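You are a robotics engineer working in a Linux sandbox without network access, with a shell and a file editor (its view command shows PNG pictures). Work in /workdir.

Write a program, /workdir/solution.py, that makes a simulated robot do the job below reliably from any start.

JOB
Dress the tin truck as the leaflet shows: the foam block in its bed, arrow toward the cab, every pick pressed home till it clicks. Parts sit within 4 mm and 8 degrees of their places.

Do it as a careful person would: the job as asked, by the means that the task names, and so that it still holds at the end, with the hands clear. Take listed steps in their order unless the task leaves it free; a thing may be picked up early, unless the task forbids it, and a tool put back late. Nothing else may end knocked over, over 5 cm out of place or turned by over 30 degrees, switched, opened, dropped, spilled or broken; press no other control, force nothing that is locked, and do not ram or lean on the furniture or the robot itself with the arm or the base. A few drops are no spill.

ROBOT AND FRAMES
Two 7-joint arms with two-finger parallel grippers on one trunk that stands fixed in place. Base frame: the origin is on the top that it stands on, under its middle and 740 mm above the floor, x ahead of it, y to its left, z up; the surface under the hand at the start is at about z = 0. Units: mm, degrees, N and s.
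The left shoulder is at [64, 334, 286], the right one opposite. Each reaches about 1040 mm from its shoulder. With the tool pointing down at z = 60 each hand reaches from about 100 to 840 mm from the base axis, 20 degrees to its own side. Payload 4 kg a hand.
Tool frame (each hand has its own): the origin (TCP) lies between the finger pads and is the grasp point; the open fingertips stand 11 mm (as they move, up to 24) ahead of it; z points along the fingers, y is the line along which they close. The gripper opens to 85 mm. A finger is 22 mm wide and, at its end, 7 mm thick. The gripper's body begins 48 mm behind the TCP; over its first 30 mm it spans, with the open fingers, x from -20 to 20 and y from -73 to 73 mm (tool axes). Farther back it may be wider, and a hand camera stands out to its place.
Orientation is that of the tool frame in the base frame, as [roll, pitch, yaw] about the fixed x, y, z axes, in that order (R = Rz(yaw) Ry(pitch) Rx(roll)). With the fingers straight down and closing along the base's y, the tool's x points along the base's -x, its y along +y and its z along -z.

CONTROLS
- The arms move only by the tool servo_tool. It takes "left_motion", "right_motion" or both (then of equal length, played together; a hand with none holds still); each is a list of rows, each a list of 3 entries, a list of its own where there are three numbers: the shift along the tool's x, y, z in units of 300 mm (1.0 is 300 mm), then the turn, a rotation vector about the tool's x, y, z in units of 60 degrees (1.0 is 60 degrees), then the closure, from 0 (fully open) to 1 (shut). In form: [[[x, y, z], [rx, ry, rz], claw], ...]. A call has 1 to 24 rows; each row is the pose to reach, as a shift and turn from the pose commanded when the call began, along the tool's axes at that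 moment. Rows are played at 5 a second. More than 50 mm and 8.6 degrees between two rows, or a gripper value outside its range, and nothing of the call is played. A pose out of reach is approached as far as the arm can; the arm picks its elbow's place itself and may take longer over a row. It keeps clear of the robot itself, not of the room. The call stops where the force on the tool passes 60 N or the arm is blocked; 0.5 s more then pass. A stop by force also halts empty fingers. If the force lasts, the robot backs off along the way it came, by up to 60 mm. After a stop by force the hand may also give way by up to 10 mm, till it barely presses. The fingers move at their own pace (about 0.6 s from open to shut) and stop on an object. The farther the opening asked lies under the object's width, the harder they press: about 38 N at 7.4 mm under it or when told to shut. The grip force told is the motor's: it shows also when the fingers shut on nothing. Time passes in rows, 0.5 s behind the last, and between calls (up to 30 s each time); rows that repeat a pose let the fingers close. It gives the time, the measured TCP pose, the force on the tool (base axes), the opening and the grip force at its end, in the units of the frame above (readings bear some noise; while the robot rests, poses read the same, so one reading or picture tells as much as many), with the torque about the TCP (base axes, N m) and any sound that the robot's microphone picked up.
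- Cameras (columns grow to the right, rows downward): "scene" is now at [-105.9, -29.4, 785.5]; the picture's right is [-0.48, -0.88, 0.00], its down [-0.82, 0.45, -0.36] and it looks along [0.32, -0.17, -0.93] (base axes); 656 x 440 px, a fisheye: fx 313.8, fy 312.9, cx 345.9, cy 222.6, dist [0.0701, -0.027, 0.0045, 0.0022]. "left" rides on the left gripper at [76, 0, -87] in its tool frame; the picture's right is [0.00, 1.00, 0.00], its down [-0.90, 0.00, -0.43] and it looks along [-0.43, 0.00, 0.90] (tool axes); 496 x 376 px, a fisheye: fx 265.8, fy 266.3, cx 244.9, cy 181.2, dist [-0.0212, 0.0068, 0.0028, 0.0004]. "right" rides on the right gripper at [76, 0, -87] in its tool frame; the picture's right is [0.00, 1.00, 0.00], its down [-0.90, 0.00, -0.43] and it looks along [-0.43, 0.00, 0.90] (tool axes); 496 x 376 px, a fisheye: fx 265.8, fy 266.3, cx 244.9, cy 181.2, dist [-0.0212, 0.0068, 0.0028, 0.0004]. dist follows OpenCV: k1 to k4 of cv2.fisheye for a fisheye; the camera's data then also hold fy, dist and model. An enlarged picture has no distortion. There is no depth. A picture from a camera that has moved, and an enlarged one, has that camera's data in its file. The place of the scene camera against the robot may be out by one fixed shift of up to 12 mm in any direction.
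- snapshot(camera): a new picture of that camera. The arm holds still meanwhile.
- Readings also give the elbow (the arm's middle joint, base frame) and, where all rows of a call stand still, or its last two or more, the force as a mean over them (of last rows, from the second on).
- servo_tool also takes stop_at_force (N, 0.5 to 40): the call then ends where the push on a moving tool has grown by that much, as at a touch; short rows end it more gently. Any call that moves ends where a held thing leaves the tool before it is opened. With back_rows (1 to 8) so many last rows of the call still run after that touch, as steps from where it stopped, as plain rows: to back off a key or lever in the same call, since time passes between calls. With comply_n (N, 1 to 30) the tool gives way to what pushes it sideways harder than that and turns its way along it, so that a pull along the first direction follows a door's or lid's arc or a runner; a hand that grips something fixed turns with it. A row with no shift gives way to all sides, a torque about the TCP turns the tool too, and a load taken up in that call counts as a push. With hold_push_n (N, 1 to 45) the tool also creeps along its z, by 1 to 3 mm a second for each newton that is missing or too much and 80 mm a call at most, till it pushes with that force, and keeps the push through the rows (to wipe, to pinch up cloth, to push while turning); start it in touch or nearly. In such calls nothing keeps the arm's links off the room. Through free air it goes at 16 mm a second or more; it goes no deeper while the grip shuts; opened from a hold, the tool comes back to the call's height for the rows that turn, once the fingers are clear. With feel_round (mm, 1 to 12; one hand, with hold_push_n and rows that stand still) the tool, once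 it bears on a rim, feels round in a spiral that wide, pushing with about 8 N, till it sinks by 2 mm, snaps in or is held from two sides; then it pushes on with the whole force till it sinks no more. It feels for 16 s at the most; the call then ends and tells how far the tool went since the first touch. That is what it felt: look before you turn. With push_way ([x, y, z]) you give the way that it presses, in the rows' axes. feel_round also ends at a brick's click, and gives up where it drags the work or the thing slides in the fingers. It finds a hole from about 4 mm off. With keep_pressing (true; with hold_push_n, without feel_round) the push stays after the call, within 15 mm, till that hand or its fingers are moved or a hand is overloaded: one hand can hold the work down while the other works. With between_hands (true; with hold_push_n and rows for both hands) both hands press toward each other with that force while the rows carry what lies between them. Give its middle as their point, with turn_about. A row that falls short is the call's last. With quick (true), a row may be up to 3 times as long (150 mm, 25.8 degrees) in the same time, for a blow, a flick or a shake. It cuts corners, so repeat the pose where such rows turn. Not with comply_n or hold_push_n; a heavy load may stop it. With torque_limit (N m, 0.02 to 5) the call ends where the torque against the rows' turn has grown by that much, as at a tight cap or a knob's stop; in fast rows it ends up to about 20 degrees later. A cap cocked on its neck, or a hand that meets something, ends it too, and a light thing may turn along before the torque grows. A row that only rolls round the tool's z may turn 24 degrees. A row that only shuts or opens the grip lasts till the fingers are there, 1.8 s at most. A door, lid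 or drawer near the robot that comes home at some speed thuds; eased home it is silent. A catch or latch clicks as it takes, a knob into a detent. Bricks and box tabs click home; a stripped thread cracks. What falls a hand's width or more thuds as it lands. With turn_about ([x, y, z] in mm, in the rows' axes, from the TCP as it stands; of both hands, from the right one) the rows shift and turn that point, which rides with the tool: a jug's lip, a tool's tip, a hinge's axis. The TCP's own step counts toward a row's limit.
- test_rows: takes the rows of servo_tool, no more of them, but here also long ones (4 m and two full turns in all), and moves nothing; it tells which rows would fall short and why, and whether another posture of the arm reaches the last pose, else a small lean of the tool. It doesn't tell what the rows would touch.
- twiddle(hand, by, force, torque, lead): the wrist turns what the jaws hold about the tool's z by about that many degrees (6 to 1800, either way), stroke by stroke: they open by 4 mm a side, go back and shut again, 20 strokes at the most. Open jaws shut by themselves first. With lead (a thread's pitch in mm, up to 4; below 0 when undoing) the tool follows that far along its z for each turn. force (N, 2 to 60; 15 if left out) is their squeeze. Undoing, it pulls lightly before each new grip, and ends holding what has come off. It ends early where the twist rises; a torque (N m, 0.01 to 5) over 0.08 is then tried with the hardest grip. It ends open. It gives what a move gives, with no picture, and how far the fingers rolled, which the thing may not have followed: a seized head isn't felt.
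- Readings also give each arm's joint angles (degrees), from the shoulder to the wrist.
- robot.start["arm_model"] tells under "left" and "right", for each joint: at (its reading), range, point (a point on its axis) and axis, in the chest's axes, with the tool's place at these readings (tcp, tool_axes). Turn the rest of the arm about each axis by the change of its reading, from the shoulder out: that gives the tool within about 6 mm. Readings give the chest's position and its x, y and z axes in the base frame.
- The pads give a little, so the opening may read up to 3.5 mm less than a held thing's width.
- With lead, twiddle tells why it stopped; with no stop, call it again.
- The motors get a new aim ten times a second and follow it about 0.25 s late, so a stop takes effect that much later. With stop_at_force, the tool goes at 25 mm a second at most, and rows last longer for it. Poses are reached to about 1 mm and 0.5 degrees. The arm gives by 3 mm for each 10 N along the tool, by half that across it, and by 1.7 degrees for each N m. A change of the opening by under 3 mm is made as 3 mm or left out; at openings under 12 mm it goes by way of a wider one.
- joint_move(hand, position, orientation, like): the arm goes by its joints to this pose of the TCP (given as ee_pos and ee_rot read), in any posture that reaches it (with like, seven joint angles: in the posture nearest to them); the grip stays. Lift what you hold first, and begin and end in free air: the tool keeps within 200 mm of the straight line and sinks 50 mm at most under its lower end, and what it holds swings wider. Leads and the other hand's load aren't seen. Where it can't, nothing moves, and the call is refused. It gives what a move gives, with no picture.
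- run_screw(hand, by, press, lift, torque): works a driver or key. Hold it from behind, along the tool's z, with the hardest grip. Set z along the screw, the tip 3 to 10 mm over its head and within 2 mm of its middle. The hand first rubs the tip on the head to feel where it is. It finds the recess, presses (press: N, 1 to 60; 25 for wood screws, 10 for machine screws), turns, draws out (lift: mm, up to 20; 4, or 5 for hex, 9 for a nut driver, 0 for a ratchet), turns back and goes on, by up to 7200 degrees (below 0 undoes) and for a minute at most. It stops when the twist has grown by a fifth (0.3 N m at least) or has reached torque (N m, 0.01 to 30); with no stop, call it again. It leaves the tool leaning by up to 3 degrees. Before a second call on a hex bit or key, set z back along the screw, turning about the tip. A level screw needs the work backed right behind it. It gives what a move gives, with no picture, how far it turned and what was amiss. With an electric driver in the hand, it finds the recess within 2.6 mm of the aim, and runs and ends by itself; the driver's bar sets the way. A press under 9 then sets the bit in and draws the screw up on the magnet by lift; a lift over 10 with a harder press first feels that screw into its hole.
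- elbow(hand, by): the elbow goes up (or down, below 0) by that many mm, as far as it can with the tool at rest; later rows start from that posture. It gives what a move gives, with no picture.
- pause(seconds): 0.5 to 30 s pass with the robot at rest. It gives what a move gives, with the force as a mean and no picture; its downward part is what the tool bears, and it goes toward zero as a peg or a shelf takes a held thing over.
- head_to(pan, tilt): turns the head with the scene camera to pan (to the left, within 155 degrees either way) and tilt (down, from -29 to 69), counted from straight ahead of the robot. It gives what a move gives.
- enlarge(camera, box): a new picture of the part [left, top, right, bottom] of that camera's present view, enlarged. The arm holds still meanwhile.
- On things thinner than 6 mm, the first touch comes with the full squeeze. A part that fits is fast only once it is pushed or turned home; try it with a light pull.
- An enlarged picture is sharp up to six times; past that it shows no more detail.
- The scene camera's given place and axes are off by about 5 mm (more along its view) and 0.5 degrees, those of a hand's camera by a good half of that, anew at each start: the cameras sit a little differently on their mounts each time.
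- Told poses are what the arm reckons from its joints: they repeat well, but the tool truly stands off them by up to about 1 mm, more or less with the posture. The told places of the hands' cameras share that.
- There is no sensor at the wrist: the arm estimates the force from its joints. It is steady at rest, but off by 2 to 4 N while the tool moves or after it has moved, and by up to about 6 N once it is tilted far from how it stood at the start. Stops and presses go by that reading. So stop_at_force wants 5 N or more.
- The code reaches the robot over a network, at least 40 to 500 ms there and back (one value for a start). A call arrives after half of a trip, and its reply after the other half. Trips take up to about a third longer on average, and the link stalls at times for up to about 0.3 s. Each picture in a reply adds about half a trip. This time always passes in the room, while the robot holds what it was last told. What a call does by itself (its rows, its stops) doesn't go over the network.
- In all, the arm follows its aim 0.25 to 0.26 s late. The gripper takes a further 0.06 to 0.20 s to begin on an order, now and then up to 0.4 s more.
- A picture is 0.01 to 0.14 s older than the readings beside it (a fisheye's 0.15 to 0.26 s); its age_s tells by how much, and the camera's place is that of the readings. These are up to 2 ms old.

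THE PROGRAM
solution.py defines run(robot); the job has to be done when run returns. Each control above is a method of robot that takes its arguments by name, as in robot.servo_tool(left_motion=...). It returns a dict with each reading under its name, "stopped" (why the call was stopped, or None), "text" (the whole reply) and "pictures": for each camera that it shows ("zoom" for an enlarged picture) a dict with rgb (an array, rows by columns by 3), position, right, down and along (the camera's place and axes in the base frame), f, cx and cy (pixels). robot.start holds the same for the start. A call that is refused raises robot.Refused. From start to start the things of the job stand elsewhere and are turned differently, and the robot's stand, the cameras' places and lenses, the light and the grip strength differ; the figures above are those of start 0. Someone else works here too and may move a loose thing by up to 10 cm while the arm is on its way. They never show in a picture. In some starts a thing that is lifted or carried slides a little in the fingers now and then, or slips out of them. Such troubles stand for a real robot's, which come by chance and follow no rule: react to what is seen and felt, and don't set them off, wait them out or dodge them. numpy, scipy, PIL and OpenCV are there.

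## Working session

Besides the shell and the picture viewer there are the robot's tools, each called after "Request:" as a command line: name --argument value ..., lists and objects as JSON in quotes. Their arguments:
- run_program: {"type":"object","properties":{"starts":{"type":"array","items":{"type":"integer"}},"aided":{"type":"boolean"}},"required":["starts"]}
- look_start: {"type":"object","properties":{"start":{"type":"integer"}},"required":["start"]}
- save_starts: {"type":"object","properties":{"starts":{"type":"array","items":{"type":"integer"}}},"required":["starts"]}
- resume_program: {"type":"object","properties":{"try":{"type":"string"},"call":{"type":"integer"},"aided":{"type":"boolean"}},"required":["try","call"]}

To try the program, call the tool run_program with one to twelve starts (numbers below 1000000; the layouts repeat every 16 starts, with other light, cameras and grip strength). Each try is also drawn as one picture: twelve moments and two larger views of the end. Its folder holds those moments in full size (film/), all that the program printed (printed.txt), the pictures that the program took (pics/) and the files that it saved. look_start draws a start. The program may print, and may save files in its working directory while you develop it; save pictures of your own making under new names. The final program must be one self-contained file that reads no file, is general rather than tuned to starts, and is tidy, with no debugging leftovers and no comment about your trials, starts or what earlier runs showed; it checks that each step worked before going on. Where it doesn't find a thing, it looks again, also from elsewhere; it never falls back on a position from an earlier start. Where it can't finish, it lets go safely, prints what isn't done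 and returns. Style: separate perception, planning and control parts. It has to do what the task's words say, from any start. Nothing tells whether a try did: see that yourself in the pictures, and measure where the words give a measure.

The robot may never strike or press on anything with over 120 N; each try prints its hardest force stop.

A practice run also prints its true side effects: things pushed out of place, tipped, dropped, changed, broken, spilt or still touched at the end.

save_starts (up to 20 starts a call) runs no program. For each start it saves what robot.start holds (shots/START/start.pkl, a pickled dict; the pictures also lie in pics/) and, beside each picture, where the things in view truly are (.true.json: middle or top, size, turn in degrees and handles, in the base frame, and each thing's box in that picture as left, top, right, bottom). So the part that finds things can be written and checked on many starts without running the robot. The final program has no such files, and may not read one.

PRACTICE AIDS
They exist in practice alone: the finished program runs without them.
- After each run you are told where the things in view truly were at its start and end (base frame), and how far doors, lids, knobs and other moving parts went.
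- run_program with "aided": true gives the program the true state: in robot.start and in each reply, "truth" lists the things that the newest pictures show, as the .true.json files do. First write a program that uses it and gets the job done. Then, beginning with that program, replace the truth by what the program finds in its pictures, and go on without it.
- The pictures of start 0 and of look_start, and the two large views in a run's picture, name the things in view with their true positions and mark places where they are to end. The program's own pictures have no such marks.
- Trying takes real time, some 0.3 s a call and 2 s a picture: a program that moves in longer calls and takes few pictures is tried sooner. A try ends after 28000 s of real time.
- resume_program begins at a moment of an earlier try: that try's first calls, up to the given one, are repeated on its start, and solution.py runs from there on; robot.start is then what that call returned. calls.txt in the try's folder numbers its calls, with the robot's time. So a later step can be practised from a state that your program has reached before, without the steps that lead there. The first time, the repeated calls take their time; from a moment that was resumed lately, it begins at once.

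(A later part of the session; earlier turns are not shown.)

Request:
run_program --starts '[41,46,42,40]' --aided true

```text
start 41: the program ran to its end; ended at 2688 s after 1300 calls; force stops 0; side effects: none; picture: runs/022_start41/film.png
truly, at the start (base frame, mm): bare tin truck middle [345.0, -143.0, 124.0], turned 90.0 degrees; floral foam block middle [536.0, -540.0, 56.0], turned 160.0 degrees; orange blossom pick middle [585.0, -76.0, 23.0], turned 169.0 degrees; orange blossom pick middle [578.0, 129.0, 23.0], turned -118.0 degrees; purple blossom pick middle [244.0, -589.0, 23.0], turned -96.0 degrees; purple blossom pick middle [435.0, 203.0, 23.0], turned 116.0 degrees; yellow blossom pick middle [530.0, -398.0, 23.0], turned 107.0 degrees; short red leaf pick middle [476.0, -746.0, 6.0], turned -97.0 degrees; short red leaf pick middle [585.0, 27.0, 6.0], turned -159.0 degrees; tall green leaf pick middle [252.0, -163.0, 6.0], turned -35.0 degrees; tall green leaf pick middle [366.0, -373.0, 89.0], turned 16.0 degrees; pink pumpkin pick middle [295.0, -690.0, 27.0], turned 137.0 degrees; cream pumpkin pick middle [597.0, -167.0, 26.0], turned -51.0 degrees; black sign pick middle [313.0, -504.0, 69.0], turned 92.0 degrees; bare truck rear wheels middle [345.0, -285.0, 40.0], turned to 0.0 degrees (shut 0.0, open 360.0); long pick rack middle [510.0, -100.0, 17.0], turned 90.0 degrees
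truly, at the end (base frame, mm): bare tin truck middle [346.0, -123.0, 124.0], turned 90.0 degrees; floral foam block middle [347.0, -251.0, 102.0], turned 90.0 degrees; orange blossom pick middle [392.0, -221.0, 138.0], turned 163.0 degrees; orange blossom pick middle [302.0, -273.0, 138.0], turned 146.0 degrees; purple blossom pick middle [392.0, -273.0, 138.0], turned -161.0 degrees; purple blossom pick middle [302.0, -221.0, 138.0], turned 31.0 degrees; yellow blossom pick middle [347.0, -319.0, 138.0], turned -112.0 degrees; short red leaf pick middle [476.0, -746.0, 6.0], turned -97.0 degrees; short red leaf pick middle [304.0, -317.0, 175.0], turned -88.0 degrees; tall green leaf pick middle [302.0, -182.0, 196.0], turned 88.0 degrees; tall green leaf pick middle [392.0, -182.0, 196.0], turned -90.0 degrees; pink pumpkin pick middle [347.0, -201.0, 176.0], turned -161.0 degrees; cream pumpkin pick middle [347.0, -265.0, 173.0], turned 73.0 degrees; black sign pick middle [313.0, -504.0, 69.0], turned 92.0 degrees; truck leaflet middle [74.0, -643.0, 133.0], turned 92.0 degrees; square pick rack middle [350.0, -503.0, 17.0], turned 92.0 degrees
truly, parts that move: bare truck rear wheels turns from 0 (shut) to 360 (open) degrees: 0 at the start, 0 to 30.4 on the way, 28.2 at the end; bare truck front wheels turns from 0 (shut) to 360 (open) degrees: 0 at the start, 0 to 28.5 on the way, 28.5 at the end
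    a.sort(axis=axis, kind=kind, order=order, stable=stable)
    ~~~~~~^^^^^^^^^^^^^^^^^^^^^^^^^^^^^^^^^^^^^^^^^^^^^^^^^^
numpy.exceptions.AxisError: axis -1 is out of bounds for array of dimension 0

244 setback: axis -1 is out of bounds for array of dimension 0
BUG                                   ~~~~~~~^^^^^^^
    a.sort(axis=axis, kind=kind, order=order, stable=stable)
    ~~~~~~^^^^^^^^^^^^^^^^^^^^^^^^^^^^^^^^^^^^^^^^^^^^^^^^^^
numpy.exceptions.AxisError: axis -1 is out of bounds for array of dimension 0

244 setback: axis -1 is out of bounds for array of dimension 0
BUG                                   ~~~~~~~^^^^^^^
    a.sort(axis=axis, kind=kind, order=order, stable=stable)
    ~~~~~~^^^^^^^^^^^^^^^^^^^^^^^^^^^^^^^^^^^^^^^^^^^^^^^^^^
numpy.exceptions.AxisError: axis -1 is out of bounds for array of dimension 0

244 setback: axis -1 is out of bounds for array of dimension 0
351 setback: the green leaf is no longer where it was
529 setback: the sign is no longer where it was
630 setback: the sign is no longer where it was
698 setback: the sign is no longer where it was
788 setback: the sign is no longer where it was
866 setback: the sign is no longer where it was
983 setback: the sign is no longer where it was
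1070 setback: the sign is no longer where it was
1259 setback: the orange blossom missed its hole
1519 setback: the grip does not suit the hole
1577 setback: no free way for the right arm
1586 setback: no free way for the right arm
1869 setback: the cream pumpkin missed its hole
2008 setback: the grip does not suit the hole
2192 setback: the red leaf missed its hole
2222 setback: the red leaf missed its hole
2255 setback: the red leaf missed its hole
2295 setback: the red leaf missed its hole
2414 setback: the sign is no longer where it was
2505 setback: the sign is no longer where it was
2592 setback: the sign is no longer where it was
2681 setback: the sign is no longer where it was
2688 not done: the red leaf at (-65, -43, 85) is not home
2688 not done: the sign at (18, 12, 112) is not home
home 10 t 2688 cpu 454 mem 407 pics 454

start 46: the program ran to its end; ended at 2863 s after 1359 calls; force stops 0; side effects: none; picture: runs/022_start46/film.png
truly, at the start (base frame, mm): bare tin truck middle [345.0, -142.0, 124.0], turned 90.0 degrees; floral foam block middle [518.0, -527.0, 56.0], turned -139.0 degrees; orange blossom pick middle [553.0, -363.0, 23.0], turned -8.0 degrees; orange blossom pick middle [515.0, 184.0, 23.0], turned 140.0 degrees; purple blossom pick middle [261.0, -701.0, 23.0], turned -95.0 degrees; purple blossom pick middle [594.0, -161.0, 23.0], turned 4.0 degrees; yellow blossom pick middle [587.0, -6.0, 23.0], turned -78.0 degrees; short red leaf pick middle [461.0, -82.0, 6.0], turned -176.0 degrees; tall green leaf pick middle [297.0, -475.0, 99.0], turned 14.0 degrees; tall green leaf pick middle [217.0, -639.0, 6.0], turned -11.0 degrees; pink pumpkin pick middle [360.0, -696.0, 27.0], turned 3.0 degrees;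 cream pumpkin pick middle [589.0, -275.0, 26.0], turned 112.0 degrees; black sign pick middle [297.0, -550.0, 69.0], turned 90.0 degrees; bare truck rear wheels middle [345.0, -285.0, 40.0], turned to -0.0 degrees (shut 0.0, open 360.0); bare truck front wheels middle [345.0, -10.0, 40.0], turned to -0.0 degrees (shut 0.0, open 360.0); long pick rack middle [510.0, -100.0, 17.0], turned 90.0 degrees
truly, at the end (base frame, mm): bare tin truck middle [345.0, -134.0, 124.0], turned 90.0 degrees; floral foam block middle [346.0, -264.0, 102.0], turned 91.0 degrees; orange blossom pick middle [301.0, -287.0, 138.0], turned -22.0 degrees; orange blossom pick middle [390.0, -234.0, 138.0], turned 113.0 degrees; purple blossom pick middle [391.0, -286.0, 138.0], turned -111.0 degrees; purple blossom pick middle [300.0, -235.0, 138.0], turned -163.0 degrees; yellow blossom pick middle [346.0, -332.0, 138.0], turned 64.0 degrees; short red leaf pick middle [389.0, -330.0, 175.0], turned -90.0 degrees; short red leaf pick middle [461.0, -82.0, 6.0], turned -176.0 degrees; tall green leaf pick middle [300.0, -196.0, 196.0], turned 91.0 degrees; tall green leaf pick middle [390.0, -195.0, 196.0], turned -91.0 degrees; pink pumpkin pick middle [345.0, -214.0, 176.0], turned 136.0 degrees; cream pumpkin pick middle [346.0, -278.0, 173.0], turned 138.0 degrees; black sign pick middle [295.0, -543.0, 69.0], turned 90.0 degrees; bare truck front wheels middle [345.0, -2.0, 40.0], turned to 11.8 degrees (shut 0.0, open 360.0); bare truck rear wheels middle [345.0, -277.0, 40.0], turned to 11.7 degrees (shut 0.0, open 360.0)
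truly, parts that move: bare truck rear wheels turns from 0 (shut) to 360 (open) degrees: -0 at the start, -2.5 to 114.7 on the way, 11.7 at the end; bare truck front wheels turns from 0 (shut) to 360 (open) degrees: -0 at the start, -2.4 to 114 on the way, 11.8 at the end
218 setback: the foam has slipped
314 setback: the orange blossom is no longer where it was
430 setback: the orange blossom has slipped out of the fingers
991 setback: no way to bring the red leaf to its hole
1130 setback: no way to bring the red leaf to its hole
1142 setback: no way to bring the red leaf to its hole
1155 setback: no way to bring the red leaf to its hole
1170 setback: no way to bring the red leaf to its hole
1185 setback: no way to bring the red leaf to its hole
1203 setback: no way to bring the red leaf to its hole
1218 setback: no way to bring the red leaf to its hole
1491 setback: the sign is no longer where it was
1639 setback: the sign is no longer where it was
1848 setback: the sign is no longer where it was
1946 setback: no sign is to be found
2037 setback: no sign is to be found
2145 setback: no sign is to be found
2247 setback: no sign is to be found
2258 setback: no way to bring the red leaf to its hole
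2269 setback: no way to bring the red leaf to its hole
2281 setback: no way to bring the red leaf to its hole
2294 setback: no way to bring the red leaf to its hole
2519 setback: the sign is no longer where it was
2575 setback: the sign is not where it was seen
2721 setback: the sign is no longer where it was
2830 setback: no sign is to be found
2853 setback: no free way for the right arm
2853 setback: no free way for the right arm
2863 not done: the red leaf at (-65, 43, 85) is not home
2863 not done: the sign at (18, 12, 112) is not home
home 10 t 2863 cpu 637 mem 437 pics 564

start 42: the program ran to its end; ended at 3273 s after 1420 calls; force stops 1, the hardest at 70 N; side effects: dt short is still touched; picture: runs/022_start42/film.png
truly, at the start (base frame, mm): bare tin truck middle [345.0, -143.0, 124.0], turned 90.0 degrees; floral foam block middle [536.0, -519.0, 56.0], turned 103.0 degrees; orange blossom pick middle [622.0, -203.0, 23.0], turned -87.0 degrees; orange blossom pick middle [487.0, 202.0, 23.0], turned 99.0 degrees; purple blossom pick middle [189.0, -396.0, 23.0], turned -146.0 degrees; purple blossom pick middle [564.0, -165.0, 23.0], turned 87.0 degrees; yellow blossom pick middle [550.0, -366.0, 23.0], turned -35.0 degrees; short red leaf pick middle [198.0, -716.0, 6.0], turned 143.0 degrees; short red leaf pick middle [447.0, -94.0, 53.0], turned 36.0 degrees; tall green leaf pick middle [364.0, -745.0, 6.0], turned 50.0 degrees; tall green leaf pick middle [442.0, -693.0, 6.0], turned 115.0 degrees; pink pumpkin pick middle [357.0, -413.0, 33.0], turned 85.0 degrees; cream pumpkin pick middle [574.0, -28.0, 27.0], turned -39.0 degrees; black sign pick middle [297.0, -550.0, 69.0], turned 90.0 degrees; bare truck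 rear wheels middle [345.0, -285.0, 40.0], turned to 0.0 degrees (shut 0.0, open 360.0); square pick rack middle [335.0, -550.0, 17.0], turned 90.0 degrees
truly, at the end (base frame, mm): bare tin truck middle [258.0, -317.0, 124.0], turned 114.0 degrees; floral foam block middle [310.0, -437.0, 102.0], turned 114.0 degrees; orange blossom pick middle [339.0, -391.0, 138.0], turned 158.0 degrees; orange blossom pick middle [278.0, -475.0, 138.0], turned -66.0 degrees; purple blossom pick middle [257.0, -428.0, 138.0], turned -16.0 degrees; purple blossom pick middle [360.0, -438.0, 138.0], turned 64.0 degrees; yellow blossom pick middle [338.0, -499.0, 138.0], turned -156.0 degrees; short red leaf pick middle [336.0, -744.0, 320.0], turned 83.0 degrees; short red leaf pick middle [364.0, -153.0, 6.0], turned 23.0 degrees; tall green leaf pick middle [241.0, -392.0, 196.0], turned 114.0 degrees; tall green leaf pick middle [323.0, -355.0, 196.0], turned -66.0 degrees; pink pumpkin pick middle [290.0, -391.0, 176.0], turned -11.0 degrees; cream pumpkin pick middle [316.0, -449.0, 174.0], turned -125.0 degrees; black sign pick middle [306.0, -567.0, 69.0], turned 166.0 degrees; square pick rack middle [342.0, -562.0, 17.0], turned 92.0 degrees; truck leaflet middle [55.0, -665.0, 133.0], turned 88.0 degrees
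truly, parts that move: bare truck rear wheels turns from 0 (shut) to 360 (open) degrees: 0 at the start, -202.1 to 65.5 on the way, -120 at the end; bare truck front wheels turns from 0 (shut) to 360 (open) degrees: 0 at the start, -145.7 to 114.1 on the way, -145.7 at the end
    a.sort(axis=axis, kind=kind, order=order, stable=stable)
    ~~~~~~^^^^^^^^^^^^^^^^^^^^^^^^^^^^^^^^^^^^^^^^^^^^^^^^^^
numpy.exceptions.AxisError: axis -1 is out of bounds for array of dimension 0

3264 setback: axis -1 is out of bounds for array of dimension 0
BUG                                   ~~~~~~~^^^^^^^
    a.sort(axis=axis, kind=kind, order=order, stable=stable)
    ~~~~~~^^^^^^^^^^^^^^^^^^^^^^^^^^^^^^^^^^^^^^^^^^^^^^^^^^
numpy.exceptions.AxisError: axis -1 is out of bounds for array of dimension 0

3264 setback: axis -1 is out of bounds for array of dimension 0
BUG                                   ~~~~~~~^^^^^^^
    a.sort(axis=axis, kind=kind, order=order, stable=stable)
    ~~~~~~^^^^^^^^^^^^^^^^^^^^^^^^^^^^^^^^^^^^^^^^^^^^^^^^^^
numpy.exceptions.AxisError: axis -1 is out of bounds for array of dimension 0

3264 setback: axis -1 is out of bounds for array of dimension 0
BUG                                   ~~~~~~~^^^^^^^
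    a.sort(axis=axis, kind=kind, order=order, stable=stable)
    ~~~~~~^^^^^^^^^^^^^^^^^^^^^^^^^^^^^^^^^^^^^^^^^^^^^^^^^^
numpy.exceptions.AxisError: axis -1 is out of bounds for array of dimension 0

3264 setback: axis -1 is out of bounds for array of dimension 0
BUG                                   ~~~~~~~^^^^^^^
    a.sort(axis=axis, kind=kind, order=order, stable=stable)
    ~~~~~~^^^^^^^^^^^^^^^^^^^^^^^^^^^^^^^^^^^^^^^^^^^^^^^^^^
numpy.exceptions.AxisError: axis -1 is out of bounds for array of dimension 0

3264 setback: axis -1 is out of bounds for array of dimension 0
3264 setback: no way to push the truck
3264 setback: no way to push the truck
3264 setback: no way to push the truck
3273 not done: the red leaf at (-65, 43, 85) is not home
3273 not done: the sign at (18, 12, 112) is not home
home 10 t 3273 cpu 640 mem 430 pics 526

start 40: the program ran to its end; ended at 1142 s after 554 calls; force stops 0; side effects: dt short is still touched; picture: runs/022_start40/film.png
truly, at the start (base frame, mm): bare tin truck middle [245.0, -142.0, 124.0], turned 90.0 degrees; floral foam block middle [440.0, -533.0, 56.0], turned 73.0 degrees; orange blossom pick middle [493.0, -333.0, 23.0], turned 95.0 degrees; orange blossom pick middle [251.0, 144.0, 23.0], turned 9.0 degrees; purple blossom pick middle [421.0, -356.0, 23.0], turned 25.0 degrees; purple blossom pick middle [504.0, -142.0, 23.0], turned -61.0 degrees; yellow blossom pick middle [507.0, -239.0, 23.0], turned -154.0 degrees; short red leaf pick middle [206.0, -398.0, 6.0], turned 58.0 degrees; short red leaf pick middle [375.0, -60.0, 32.0], turned -146.0 degrees; tall green leaf pick middle [163.0, -733.0, 6.0], turned -147.0 degrees; tall green leaf pick middle [321.0, -705.0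, 6.0], turned 83.0 degrees; pink pumpkin pick middle [103.0, -534.0, 27.0], turned -136.0 degrees; cream pumpkin pick middle [410.0, -138.0, 49.0], turned 90.0 degrees; black sign pick middle [212.0, -541.0, 69.0], turned 82.0 degrees; long pick rack middle [410.0, -100.0, 17.0], turned 90.0 degrees; square pick rack middle [249.0, -546.0, 17.0], turned 82.0 degrees
truly, at the end (base frame, mm): bare tin truck middle [245.0, -146.0, 124.0], turned 90.0 degrees; floral foam block middle [246.0, -277.0, 102.0], turned 89.0 degrees; orange blossom pick middle [291.0, -247.0, 138.0], turned 74.0 degrees; orange blossom pick middle [200.0, -298.0, 138.0], turned -109.0 degrees; purple blossom pick middle [290.0, -299.0, 138.0], turned 173.0 degrees; purple blossom pick middle [201.0, -246.0, 138.0], turned -142.0 degrees; yellow blossom pick middle [245.0, -345.0, 138.0], turned 179.0 degrees; short red leaf pick middle [288.0, -343.0, 175.0], turned 92.0 degrees; short red leaf pick middle [415.0, 239.0, 402.0], turned -57.0 degrees; tall green leaf pick middle [163.0, -733.0, 6.0], turned -147.0 degrees; tall green leaf pick middle [321.0, -705.0, 6.0], turned 83.0 degrees; pink pumpkin pick middle [246.0, -227.0, 176.0], turned -51.0 degrees; cream pumpkin pick middle [245.0, -291.0, 173.0], turned 144.0 degrees; black sign pick middle [212.0, -541.0, 69.0], turned 82.0 degrees; square pick rack middle [249.0, -546.0, 17.0], turned 82.0 degrees
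truly, parts that move: bare truck rear wheels turns from 0 (shut) to 360 (open) degrees: -0 at the start, -9.1 to 2.9 on the way, -4.8 at the end; bare truck front wheels turns from 0 (shut) to 360 (open) degrees: -0 at the start, -6.5 to -0 on the way, -4.8 at the end
    a.sort(axis=axis, kind=kind, order=order, stable=stable)
    ~~~~~~^^^^^^^^^^^^^^^^^^^^^^^^^^^^^^^^^^^^^^^^^^^^^^^^^^
numpy.exceptions.AxisError: axis -1 is out of bounds for array of dimension 0

1133 setback: axis -1 is out of bounds for array of dimension 0
BUG                                   ~~~~~~~^^^^^^^
    a.sort(axis=axis, kind=kind, order=order, stable=stable)
    ~~~~~~^^^^^^^^^^^^^^^^^^^^^^^^^^^^^^^^^^^^^^^^^^^^^^^^^^
numpy.exceptions.AxisError: axis -1 is out of bounds for array of dimension 0

1133 setback: axis -1 is out of bounds for array of dimension 0
BUG                                   ~~~~~~~^^^^^^^
    a.sort(axis=axis, kind=kind, order=order, stable=stable)
    ~~~~~~^^^^^^^^^^^^^^^^^^^^^^^^^^^^^^^^^^^^^^^^^^^^^^^^^^
numpy.exceptions.AxisError: axis -1 is out of bounds for array of dimension 0

1133 setback: axis -1 is out of bounds for array of dimension 0
BUG                                   ~~~~~~~^^^^^^^
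    a.sort(axis=axis, kind=kind, order=order, stable=stable)
    ~~~~~~^^^^^^^^^^^^^^^^^^^^^^^^^^^^^^^^^^^^^^^^^^^^^^^^^^
numpy.exceptions.AxisError: axis -1 is out of bounds for array of dimension 0

1133 setback: axis -1 is out of bounds for array of dimension 0
BUG                                   ~~~~~~~^^^^^^^
    a.sort(axis=axis, kind=kind, order=order, stable=stable)
    ~~~~~~^^^^^^^^^^^^^^^^^^^^^^^^^^^^^^^^^^^^^^^^^^^^^^^^^^
numpy.exceptions.AxisError: axis -1 is out of bounds for array of dimension 0

1133 setback: axis -1 is out of bounds for array of dimension 0
1142 not done: the red leaf at (-65, 43, 85) is not home
1142 not done: the green leaf at (70, -45, 85) is not home
1142 not done: the green leaf at (70, 45, 85) is not home
1142 not done: the sign at (18, 12, 112) is not home
home 8 t 1142 cpu 143 mem 347 pics 132
```

```bash
cd /workdir && grep -m1 -A28 Traceback runs/022_start40/log.txt | grep -v '^\s*[~^]*$' | cut -c1-170 | tail -16; cat src/56_room.py; sed -i 's/_bi.print(.BUG.,_tb.format_exc()\[-400:\])/_bi.print("BUG")/' dev/trace.py
```

```text
    _ST.append(dict(_state(_G['job']),at=name)); _save(); return f(*a,**k)
  File "solution.py", line 2782, in g
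    try: r=f(*a,**k)
  File "solution.py", line 2711, in plant
    self.planter.plant(index)
  File "solution.py", line 2643, in plant
    handler.put_down()
  File "solution.py", line 2782, in g
    try: r=f(*a,**k)
  File "solution.py", line 2432, in put_down
    tools, costs = laying_poses(self.scene, self.kind, self.grip)
  File "solution.py", line 1751, in laying_poses
    spots, room = spots[np.argsort(-room)[:60]], -np.sort(-room)[:60]
    a.sort(axis=axis, kind=kind, order=order, stable=stable)
numpy.exceptions.AxisError: axis -1 is out of bounds for array of dimension 0
# =============================================================================
# Planning: making room
# =============================================================================

ROLL_DISTANCES = (-25, 25, -50, 50, -80, 80, -110, 110, -140, 140)
PUSH_HEIGHT, PUSH_RUN_UP = 100.0, 22.0


def can_roll(scene, distance):
    """Whether the truck can roll that far, and a little farther, without running into anything."""
    def gaps(way):
        moved = scene.rolled(way)
        truck = World({"truck": (moved.frames["truck"], TRUCK_BOXES)})
        corners = np.vstack([grid(box[0:2], box[2:4], box[4:6], [0]) for box in TRUCK_BOXES])
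        others = World({name: item for name, item in moved.fixtures().boxes.items() if name not in ("truck", "foam")})
        return np.array([others.room(place_balls(moved.frames["truck"], corners), 5, False),
                         *(truck.room(pick.balls, 5, False) for pick in scene.loose)])

    ways = np.linspace(0, distance + 8 * np.sign(distance), 8)
    ends = place(scene.rolled(ways[-1]).frames["truck"], np.outer([-180, 180], X))
    needed = np.minimum(gaps(0), 3) - 1.5
    return over_table(scene.table, *ends.T[:2], 60).all() and all((gaps(way) >= needed).all() for way in ways[1:])


def pushing_pose(scene, hand, start, distance):
    """The tool pose at which shut fingers touch the truck to push it that far, with its cost; else (None, inf)."""
    truck, way, balls = scene.frames["truck"], np.sign(distance), hand_balls(0)
    wall = TRUCK_BOXES[0, 0] if way > 0 else TRUCK_BOXES[2, 1]
    tools = turn(X, [-30, -15, 0, 15, 30])[:, None, None] @ turn(Y, way * np.array([-25, -40, -55]))[:, None] @ turn(Z, ROLLS[::3])
    tools = (shift(PUSH_HEIGHT * Z) @ tools @ turn(X, 180) @ shift(-fingertip(0) * Z)).reshape(-1, 4, 4)
    local = place_balls(tools, balls)
    ahead = way * local[..., 0] + local[..., 3]
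    tips = ahead[:, local[0, :, 3] < 1].max(1)
    tools = (truck @ shift(np.outer(wall - way * tips, X)) @ tools)[ahead.max(1) < tips + 1]
    ways = shift(np.outer([-PUSH_RUN_UP * way, distance / 2, distance], truck[:3, 0])) @ tools[:, None]
    still = scene.world().without("truck", "foam", *(f"home {index}" for index in scene.home))
    good = reachable(still, hand, ways, 6.0)[0].all(1) & (still.room(place_balls(ways, balls)).min(1) > 15)
    goal, cost = best_pose(scene.world(), hand, start, ways[:, 0], np.where(good, 0, np.inf), balls, PUSH_RUN_UP - 6)
    return goal if goal is None else shift(PUSH_RUN_UP * way * truck[:3, 0]) @ goal, cost


def laying_poses(scene, kind, grip):
    """Tool poses just over free parts of the table, at which a held pick can be let go, and their costs."""
    tools = (turn(Z, ROLLS[::2])[:, None] @ turn(Y, np.arange(-60, 61, 20)) @ turn(X, 180)).reshape(-1, 4, 4)
    picks = tools @ inverse(grip.tool)
    balls = np.concatenate([place_balls(tools, hand_balls(grip.release + 4)), place_balls(picks, kind.balls)], 1)
    lowest = (balls[..., 2] - balls[..., 3]).min(1)
    middles, heads = place(picks, (kind.top - kind.foot) / 2 * Z), place(picks, kind.head * Z)
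    spots = grid(np.arange(40, 600, 30), np.arange(-800, 280, 30), [0])
    spots = spots[over_table(scene.table, *spots.T[:2], 85)]
    room = scene.world().room(np.column_stack([spots + 20 * Z, 0 * spots[:, 0]]), 120, False)
    spots, room = spots[np.argsort(-room)[:60]], -np.sort(-room)[:60]
    tools = shift(spots[:, None] - middles * (1, 1, 0) - np.outer(lowest, Z)) @ tools
    return tools, 0.1 * (120 - room[:, None]) + 0.15 * (heads[:, 2] - lowest)
```

```bash
cd /workdir && cat src/54_grips.py
```

```text
# =============================================================================
# Planning: how to take a pick, pass it between the hands, and bring it to its hole
# =============================================================================

STAND_OFF, LIFT = 55.0, 70.0
HANDOVER_COST = 6.0
MEETING_SPOTS = np.array([(x, y, z) for x, z in ((170, 230), (200, 320), (330, 330)) for y in (-130, 0, 110)], float)


@dataclass(eq=False)
class Grip:
    """A way to hold a pick."""
    part: str             # "stem", a round "head", or the "face" of a flat one
    tool: np.ndarray      # the tool's pose in the pick's frame
    width: float          # of what lies between the fingers
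    opening: float        # of the fingers as they come
    bite: float           # how far the fingertips reach past the middle of that
    cost: float

    @property
    def release(self):
        """The opening that lets the pick go."""
        return max(self.width + 6, 14)

    @property
    def middle(self):
        """The middle of what is gripped, in the tool frame."""
        return (fingertip(self.width) - self.bite) * Z


@dataclass(eq=False)
class Taking:
    hand: str
    grip: Grip
    departure: np.ndarray    # the shifts that bring the pick clear
    cost: float


@dataclass(eq=False)
class Insertion:
    frame: np.ndarray        # of the pick when it is home
    short: float             # how far short of home the fingers let it go
    cost: float


def make_grip(part, height, lean, roll, width, opening, bite, cost):
    """The hand leans from the pick's axis toward its x; at a lean above zero the camera is on the tip's side."""
    tool = turn(Z, roll) @ shift(height * Z) @ turn(Y, lean) @ turn(X, 180) @ shift((bite - fingertip(width)) * Z)
    return Grip(part, tool, width, opening, bite, cost)


def spun(grip, rolls):
    return [replace(grip, tool=tool) for tool in turn(Z, rolls) @ grip.tool]


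@functools.lru_cache(maxsize=None)
def planting_grips(kind):
    """Grips on the head from which the tip can be seen and guided."""
    if kind.flat:
        return [make_grip("face", kind.top - (13 if kind is SIGN else 22), lean, roll, kind.girth, 24, 9,
                          abs(lean - 10) / 25) for lean in (-30, -15, 0, 15, 30, 45) for roll in (0, 180)]
    return [make_grip("head", kind.head, lean, 0, kind.girth, kind.girth + 14, 9, abs(lean - 28) / 12)
            for lean in (18, 28, 38, 48)]


@functools.lru_cache(maxsize=None)
def passing_grips(kind):
    """Grips, at one roll, that serve to hand a pick on."""
    grips = [make_grip("stem", height, lean, 0, 5, opening, 10,
                       abs(abs(lean) - 90) / 30 + 0.5 * (height < 0 and kind.flat) + toll)
             for height in kind.bare for lean in np.outer([-1, 1], [55, 70, 80, 90, 100, 110, 125]).ravel()
             for opening, toll in ((22, 0), (14, 2), (10, 5))]
    if not kind.flat:
        grips += [make_grip("head", kind.head, lean, 0, kind.girth, kind.girth + spare, 10, 0.5 + 2 * (spare < 10))
                  for lean in (-135, -115, -90, -65, -35, 0, 65, 90, 115, 135) for spare in (14, 8)]
    return grips


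def spares_pick(kind, grip, tools):
    """Whether the hand, at these poses in a pick's frame, touches nothing of it but what it grips."""
    if grip.part != "stem":
        return np.ones(len(tools), bool)
    thick = World(balls={"pick": kind.balls[kind.balls[:, 3] > 2.5]})
    return thick.room(place_balls(tools, hand_balls(grip.width)), 3, table=False) > 0


def backed(tools, distances):
    """The tool poses drawn back along their fingers, as (pose, distance)."""
    return tools[..., None, :, :] @ shift(-np.outer(distances, Z))


def departures(world, pick):
    """The best ways, as shifts, along which a pick comes clear, and their costs: up, or first over the table."""
    heading = np.degrees(np.arctan2(pick.frame[1, 2], pick.frame[0, 2]))
    sides = turn(Z, heading + np.arange(0, 360, 22.5))[:, :3, 0]
    stretches = [0 * Z] + [side * length + 1.5 * Z for length in (20, 40, 60, 85, 120, 170) for side in sides]
    ways = np.array([np.vstack([np.linspace(0 * Z, stretch, 9), np.linspace(stretch, stretch + LIFT * Z, 7)[1:]])
                     for stretch in stretches])
    gaps = world.gaps(place_balls(shift(ways), pick.balls), 10, table=False)
    scrape = np.maximum(0, np.minimum(gaps[:, :1], 0) - gaps).max((1, 2))
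    costs = 0.03 * np.linalg.norm(stretches, axis=1) + 0.4 * scrape
    best = [k for k in np.argsort(costs) if scrape[k] < scrape.min() + 7][:12]
    return ways[best], costs[best]


def grips_in_reach(world, hand, pick, grip):
    """The rolls of a grip that fit a resting pick, as (cost, grip) pairs; the bite gives way to the table."""
    kind, (solid, loose) = pick.kind, world.split()
    level = np.degrees(np.arctan2(pick.frame[2, 1], pick.frame[2, 0]))
    rolls = np.zeros(1) if grip.part == "face" else level + np.arange(0, 360, 6)
    tools = pick.frame @ turn(Z, rolls) @ grip.tool
    tools = tools[tools[:, 2, 2] < -0.15]
    back = np.maximum(0, 0.6 - world.headroom(place_balls(tools, hand_balls(grip.width)))) / -tools[:, 2, 2]
    back += np.maximum(0, -1 - world.headroom(place_balls(tools, hand_balls(grip.opening))) + back * tools[:, 2, 2])
    tools, bites = tools @ shift(-np.outer(back, Z)), grip.bite - back
    joints = posture(hand, backed(tools, [0, STAND_OFF]))
    corner = bites * abs(grip.tool[2, 0]) + FINGER_HALF_WIDTH * abs(grip.tool[2, 2])    # past the pick's axis
    good = ((corner > 2.5 if grip.part == "stem" else bites > 4.5) & (joint_room(joints).min(1) > 3)
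            & (effort(joints[:, 0], joints[:, 1]) < 1))
    good[good] = spares_pick(kind, grip, inverse(pick.frame) @ tools[good])
    tools, bites, joints = tools[good], bites[good], joints[good]
    balls = place_balls(backed(tools, [0, 10, 22, 36, STAND_OFF]), hand_balls(grip.opening))
    room, slack = (part.room(balls, 12, table=False).min(1) for part in (solid, loose))
    costs = (grip.cost + 0.5 * np.maximum(0, 9 - room) + np.maximum(0, 4 - room) + 0.6 * np.maximum(0, 6 - slack)
             + 0.8 * np.maximum(0, 6 - bites) + posture_cost(joints).max(1) + 2 * (1 + tools[:, 2, 2]) ** 2)
    return [(costs[k], replace(grip, tool=inverse(pick.frame) @ tools[k], bite=bites[k], cost=0.0))
            for k in np.flatnonzero((room > -0.5) & (slack > -3))]


def takings(world, pick):
    """Ways of taking a resting pick that differ from each other, the cheapest first."""
    found, solid, (ways, tolls) = [], world.split()[0], departures(world, pick)
    for hand in HANDS:
        options = [option for grip in passing_grips(pick.kind) + planting_grips(pick.kind)
                   for option in grips_in_reach(world, hand, pick, grip)]
        taken = np.zeros((0, 4, 4))
        for cost, grip in sorted(options, key=lambda option: option[0])[:400]:
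            distance, angle = apart(taken, grip.tool)
            tool = pick.frame @ grip.tool
            if (np.any((distance < 14) & (angle < 14)) or len(taken) >= 24
                    or not reachable(world, hand, backed(tool, [0, STAND_OFF]), 3.0, 8.0)[0].all()):
                continue
            carried = shift(ways[:, 2::2]) @ tool
            free = ((solid.room(place_balls(carried, hand_balls(grip.width)), 3, table=False).min(1) > 0.5)
                    & reachable(world, hand, carried[:, [3, -1]], 3.0, 8.0)[0].all(1))
            if free.any():
                found.append(Taking(hand, grip, ways[free.argmax(), [8, -1]], cost + tolls[free.argmax()]))
                taken = np.concatenate([taken, grip.tool[None]])
    return sorted(found, key=lambda taking: taking.cost)


def best_insertion(world, hand, kind, grip, hole, start=None):
    """The best way to bring a pick so held into the hole, or None."""
    if grip.part == "stem" or grip.tool[2, 2] > -0.55:
        return None
    frames = hole @ turn(Z, np.array([0.0, 180.0]) if kind.flat else np.arange(0, 360, 7.5))
    good, joints = reachable(world, hand, shift(np.outer([-6, 90], Z)) @ (frames @ grip.tool)[:, None], 6.0)
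    good = good.all(1) & (effort(joints[:, 0], joints[:, 1]) < 1)
    frames, joints, best = frames[good], joints[good], None
    for depth, toll in [(kind.foot, 0)] if kind.flat else [(21, 0), (17, 0.5), (14, 1.5), (11, 4)]:
        tools = shift((kind.foot - depth) * Z) @ frames @ grip.tool
        coming = place_balls(shift(np.outer([0, 10, 22, 36, 55, 80], Z)) @ tools[:, None], hand_balls(grip.width))
        going = place_balls(backed(tools, [0, 10, 22, 36]), hand_balls(grip.release))
        room = world.room(np.concatenate([coming, going], 1), 10).min(1)
        costs = toll + 0.7 * np.maximum(0, 6 - room) + posture_cost(joints).max(1)
        if start is not None:
            costs += 0.2 * effort(start, joints[:, 0])
        for k in np.flatnonzero(room > 0.5):
            if best is None or costs[k] < best.cost:
                best = Insertion(frames[k], kind.foot - depth, costs[k])
    return best


def pressing_poses(kind, hole):
    """Tool poses whose fingertips rest on a round pick that is home, their costs, and the fingers' gap."""
    gap = 22 if kind in (CREAM, PINK) else 0
    leans = np.array([0.0, -8, 8])
    tools = turn(Z, ROLLS)[:, None] @ turn(Y, leans) @ turn(X, 180)
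    return hole @ shift(kind.head * Z) @ tools @ shift((kind.head - kind.top - fingertip(gap)) * Z), np.abs(leans), gap


def handover_room(giver, takers):
    """The room between two hands on one pick while the second comes and the first goes, for each taker's grip."""
    tools, taker = np.array([grip.tool for grip in takers]), takers[0]
    going = place_balls(backed(giver.tool, [0, 15, 35]), hand_balls(giver.release + 4))
    giving = np.vstack([place_balls(giver.tool, hand_balls(giver.width)), *going])
    taking = np.vstack([hand_balls(taker.width),
                        *place_balls(shift(-np.outer([0, 15, 35], Z)), hand_balls(taker.opening))])
    fingers = World(balls={"giver": giving[giving[:, 3] < 12]}).room(place_balls(tools, taking[taking[:, 3] < 12]), 12, False)
    return np.minimum(fingers, np.minimum(ball_room(place_balls(tools, taking[taking[:, 3] >= 12]), giving),
                                          ball_room(place_balls(tools, taking), giving[giving[:, 3] >= 12])))


def find_meeting(world, hand, kind, giver, taker, starts, used=()):
    """The pick's frame at which the other hand can best take it over, or None. `starts` are the arms' joints."""
    frames = shift(MEETING_SPOTS)[:, None] @ attitudes(120, 18, 360) @ shift(-kind.head * Z)
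    frames = frames.reshape(-1, 4, 4)
    frames = frames[((frames @ giver.tool)[:, 2, 2] < 0.2) & ((frames @ taker.tool)[:, 2, 2] < 0.2)]
    for side, grip in ((hand, giver), (OTHER[hand], taker)):
        frames = frames[joint_room(posture(side, frames @ grip.tool)) > 10]
    costs = 0.006 * frames[:, 2, 3] + staleness(hand, frames @ giver.tool, used)
    for side, grip in ((hand, giver), (OTHER[hand], taker)):
        joints = posture(side, frames @ grip.tool)
        costs += 0.4 * effort(starts[side], joints) + posture_cost(joints) + (frames @ grip.tool @ CAMERA_MOUNT)[:, 2, 2]
    order = np.argsort(costs)[:600]
    for part in np.array_split(frames[order], 10):
        arms, good = [], np.ones(len(part), bool)
        for side, grip in ((hand, giver), (OTHER[hand], taker)):
            tools = backed(part @ grip.tool, [0, STAND_OFF + 20])
            reach, joints = reachable(world, side, tools, 8.0, 30.0)
            hands = place_balls(tools, hand_balls(grip.opening))
            good &= reach.all(1) & (effort(joints[:, 0], joints[:, 1]) < 1) & (world.room(hands).min(1) > 35)
            arms.append((arm_balls(side, joints[:, 0])[1], hands[:, 0]))
        (links, gripper), (other_links, other_gripper) = arms
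        good &= ball_room(links, np.concatenate([other_links, other_gripper], 1)) > 30
        good &= (ball_room(gripper, other_links) > 30) & (world.room(place_balls(part, kind.balls)) > 35)
        if good.any():
            return part[good.argmax()]
    return None


class Relay:
    """Finds the chain of grips that leads from a pick's first grip to its hole."""

    def __init__(self, world, kind, hole, starts):
        self.world, self.kind, self.hole, self.starts = world, kind, hole, starts
        self.last = {}
        for hand in HANDS:
            ways = [(grip, best_insertion(world, hand, kind, grip, hole)) for grip in planting_grips(kind)]
            self.last[hand] = [replace(grip, cost=grip.cost + way.cost) for grip, way in ways if way]

    def takers(self, giver, grips, rolls):
        """Those of the grips, at their best rolls, that can take over from `giver`; the cheapest first."""
        found = []
        for grip in grips:
            turned = spun(grip, rolls)
            room = handover_room(giver, turned)
            spread = angle_between(giver.tool[:3, 2], np.array([other.tool[:3, 2] for other in turned]))
            costs = grip.cost + HANDOVER_COST + 0.4 * np.maximum(0, 12 - room) + 0.03 * np.abs(spread - 105)
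            found += [replace(turned[k], cost=costs[k]) for k in np.argsort(costs + 99 * (room < 3))[:2] if room[k] >= 3]
        return sorted(found, key=lambda grip: grip.cost)

    def chains(self, hand, grip, handovers):
        """Lists of the grips that may follow `grip` with that many handovers, with their costs."""
        if handovers == 0:
            way = best_insertion(self.world, hand, self.kind, grip, self.hole) if sees_tip(self.kind, grip) else None
            return [(way.cost, [])] if way else []
        if handovers == 1:
            rolls = np.zeros(1) if self.kind.flat else ROLLS
            return [(taker.cost, [taker]) for taker in self.takers(grip, self.last[OTHER[hand]], rolls)[:4]]
        middles = [middle for middle in passing_grips(self.kind) if middle.cost < 0.6
                   and spares_pick(self.kind, middle, middle.tool[None])[0]]
        return [(middle.cost + cost, [middle, *rest]) for middle in self.takers(grip, middles, ROLLS[::2])[:4]
                for cost, rest in self.chains(OTHER[hand], middle, 1)[:2]]

    def can_meet(self, hand, grips):
        for giver, taker in zip(grips, grips[1:]):
            if find_meeting(self.world, hand, self.kind, giver, taker, self.starts) is None:
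                return False
            hand = OTHER[hand]
        return True

    def best(self, options):
        """The best of some takings (None if none leads to the hole), and the grips that follow it."""
        best = (np.inf, None, None)
        for handovers in range(3):
            hopeful = [option for option in options if option.cost + handovers * HANDOVER_COST < best[0]]
            hopeful = [option for hand in HANDS for part in ("stem", "head", "face") for option in
                       [one for one in hopeful if (one.hand, one.grip.part) == (hand, part)][:(24, 8, 3)[handovers]]]
            chains = [(option.cost + cost, option, rest) for option in hopeful
                      for cost, rest in self.chains(option.hand, option.grip, handovers)]
            for cost, option, rest in sorted(chains, key=lambda item: item[0])[:12]:
                if cost < best[0] and self.can_meet(option.hand, [option.grip, *rest]):
                    best = (cost, option, rest)
        return best[1:]


def sees_tip(kind, grip):
    """Whether a grip leaves the stem in the view of the hand's own camera."""
    eye = (grip.tool @ CAMERA_MOUNT)[:3, 3]
    return kind.flat or angle_between(eye - kind.head * Z, Z) > 50
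```

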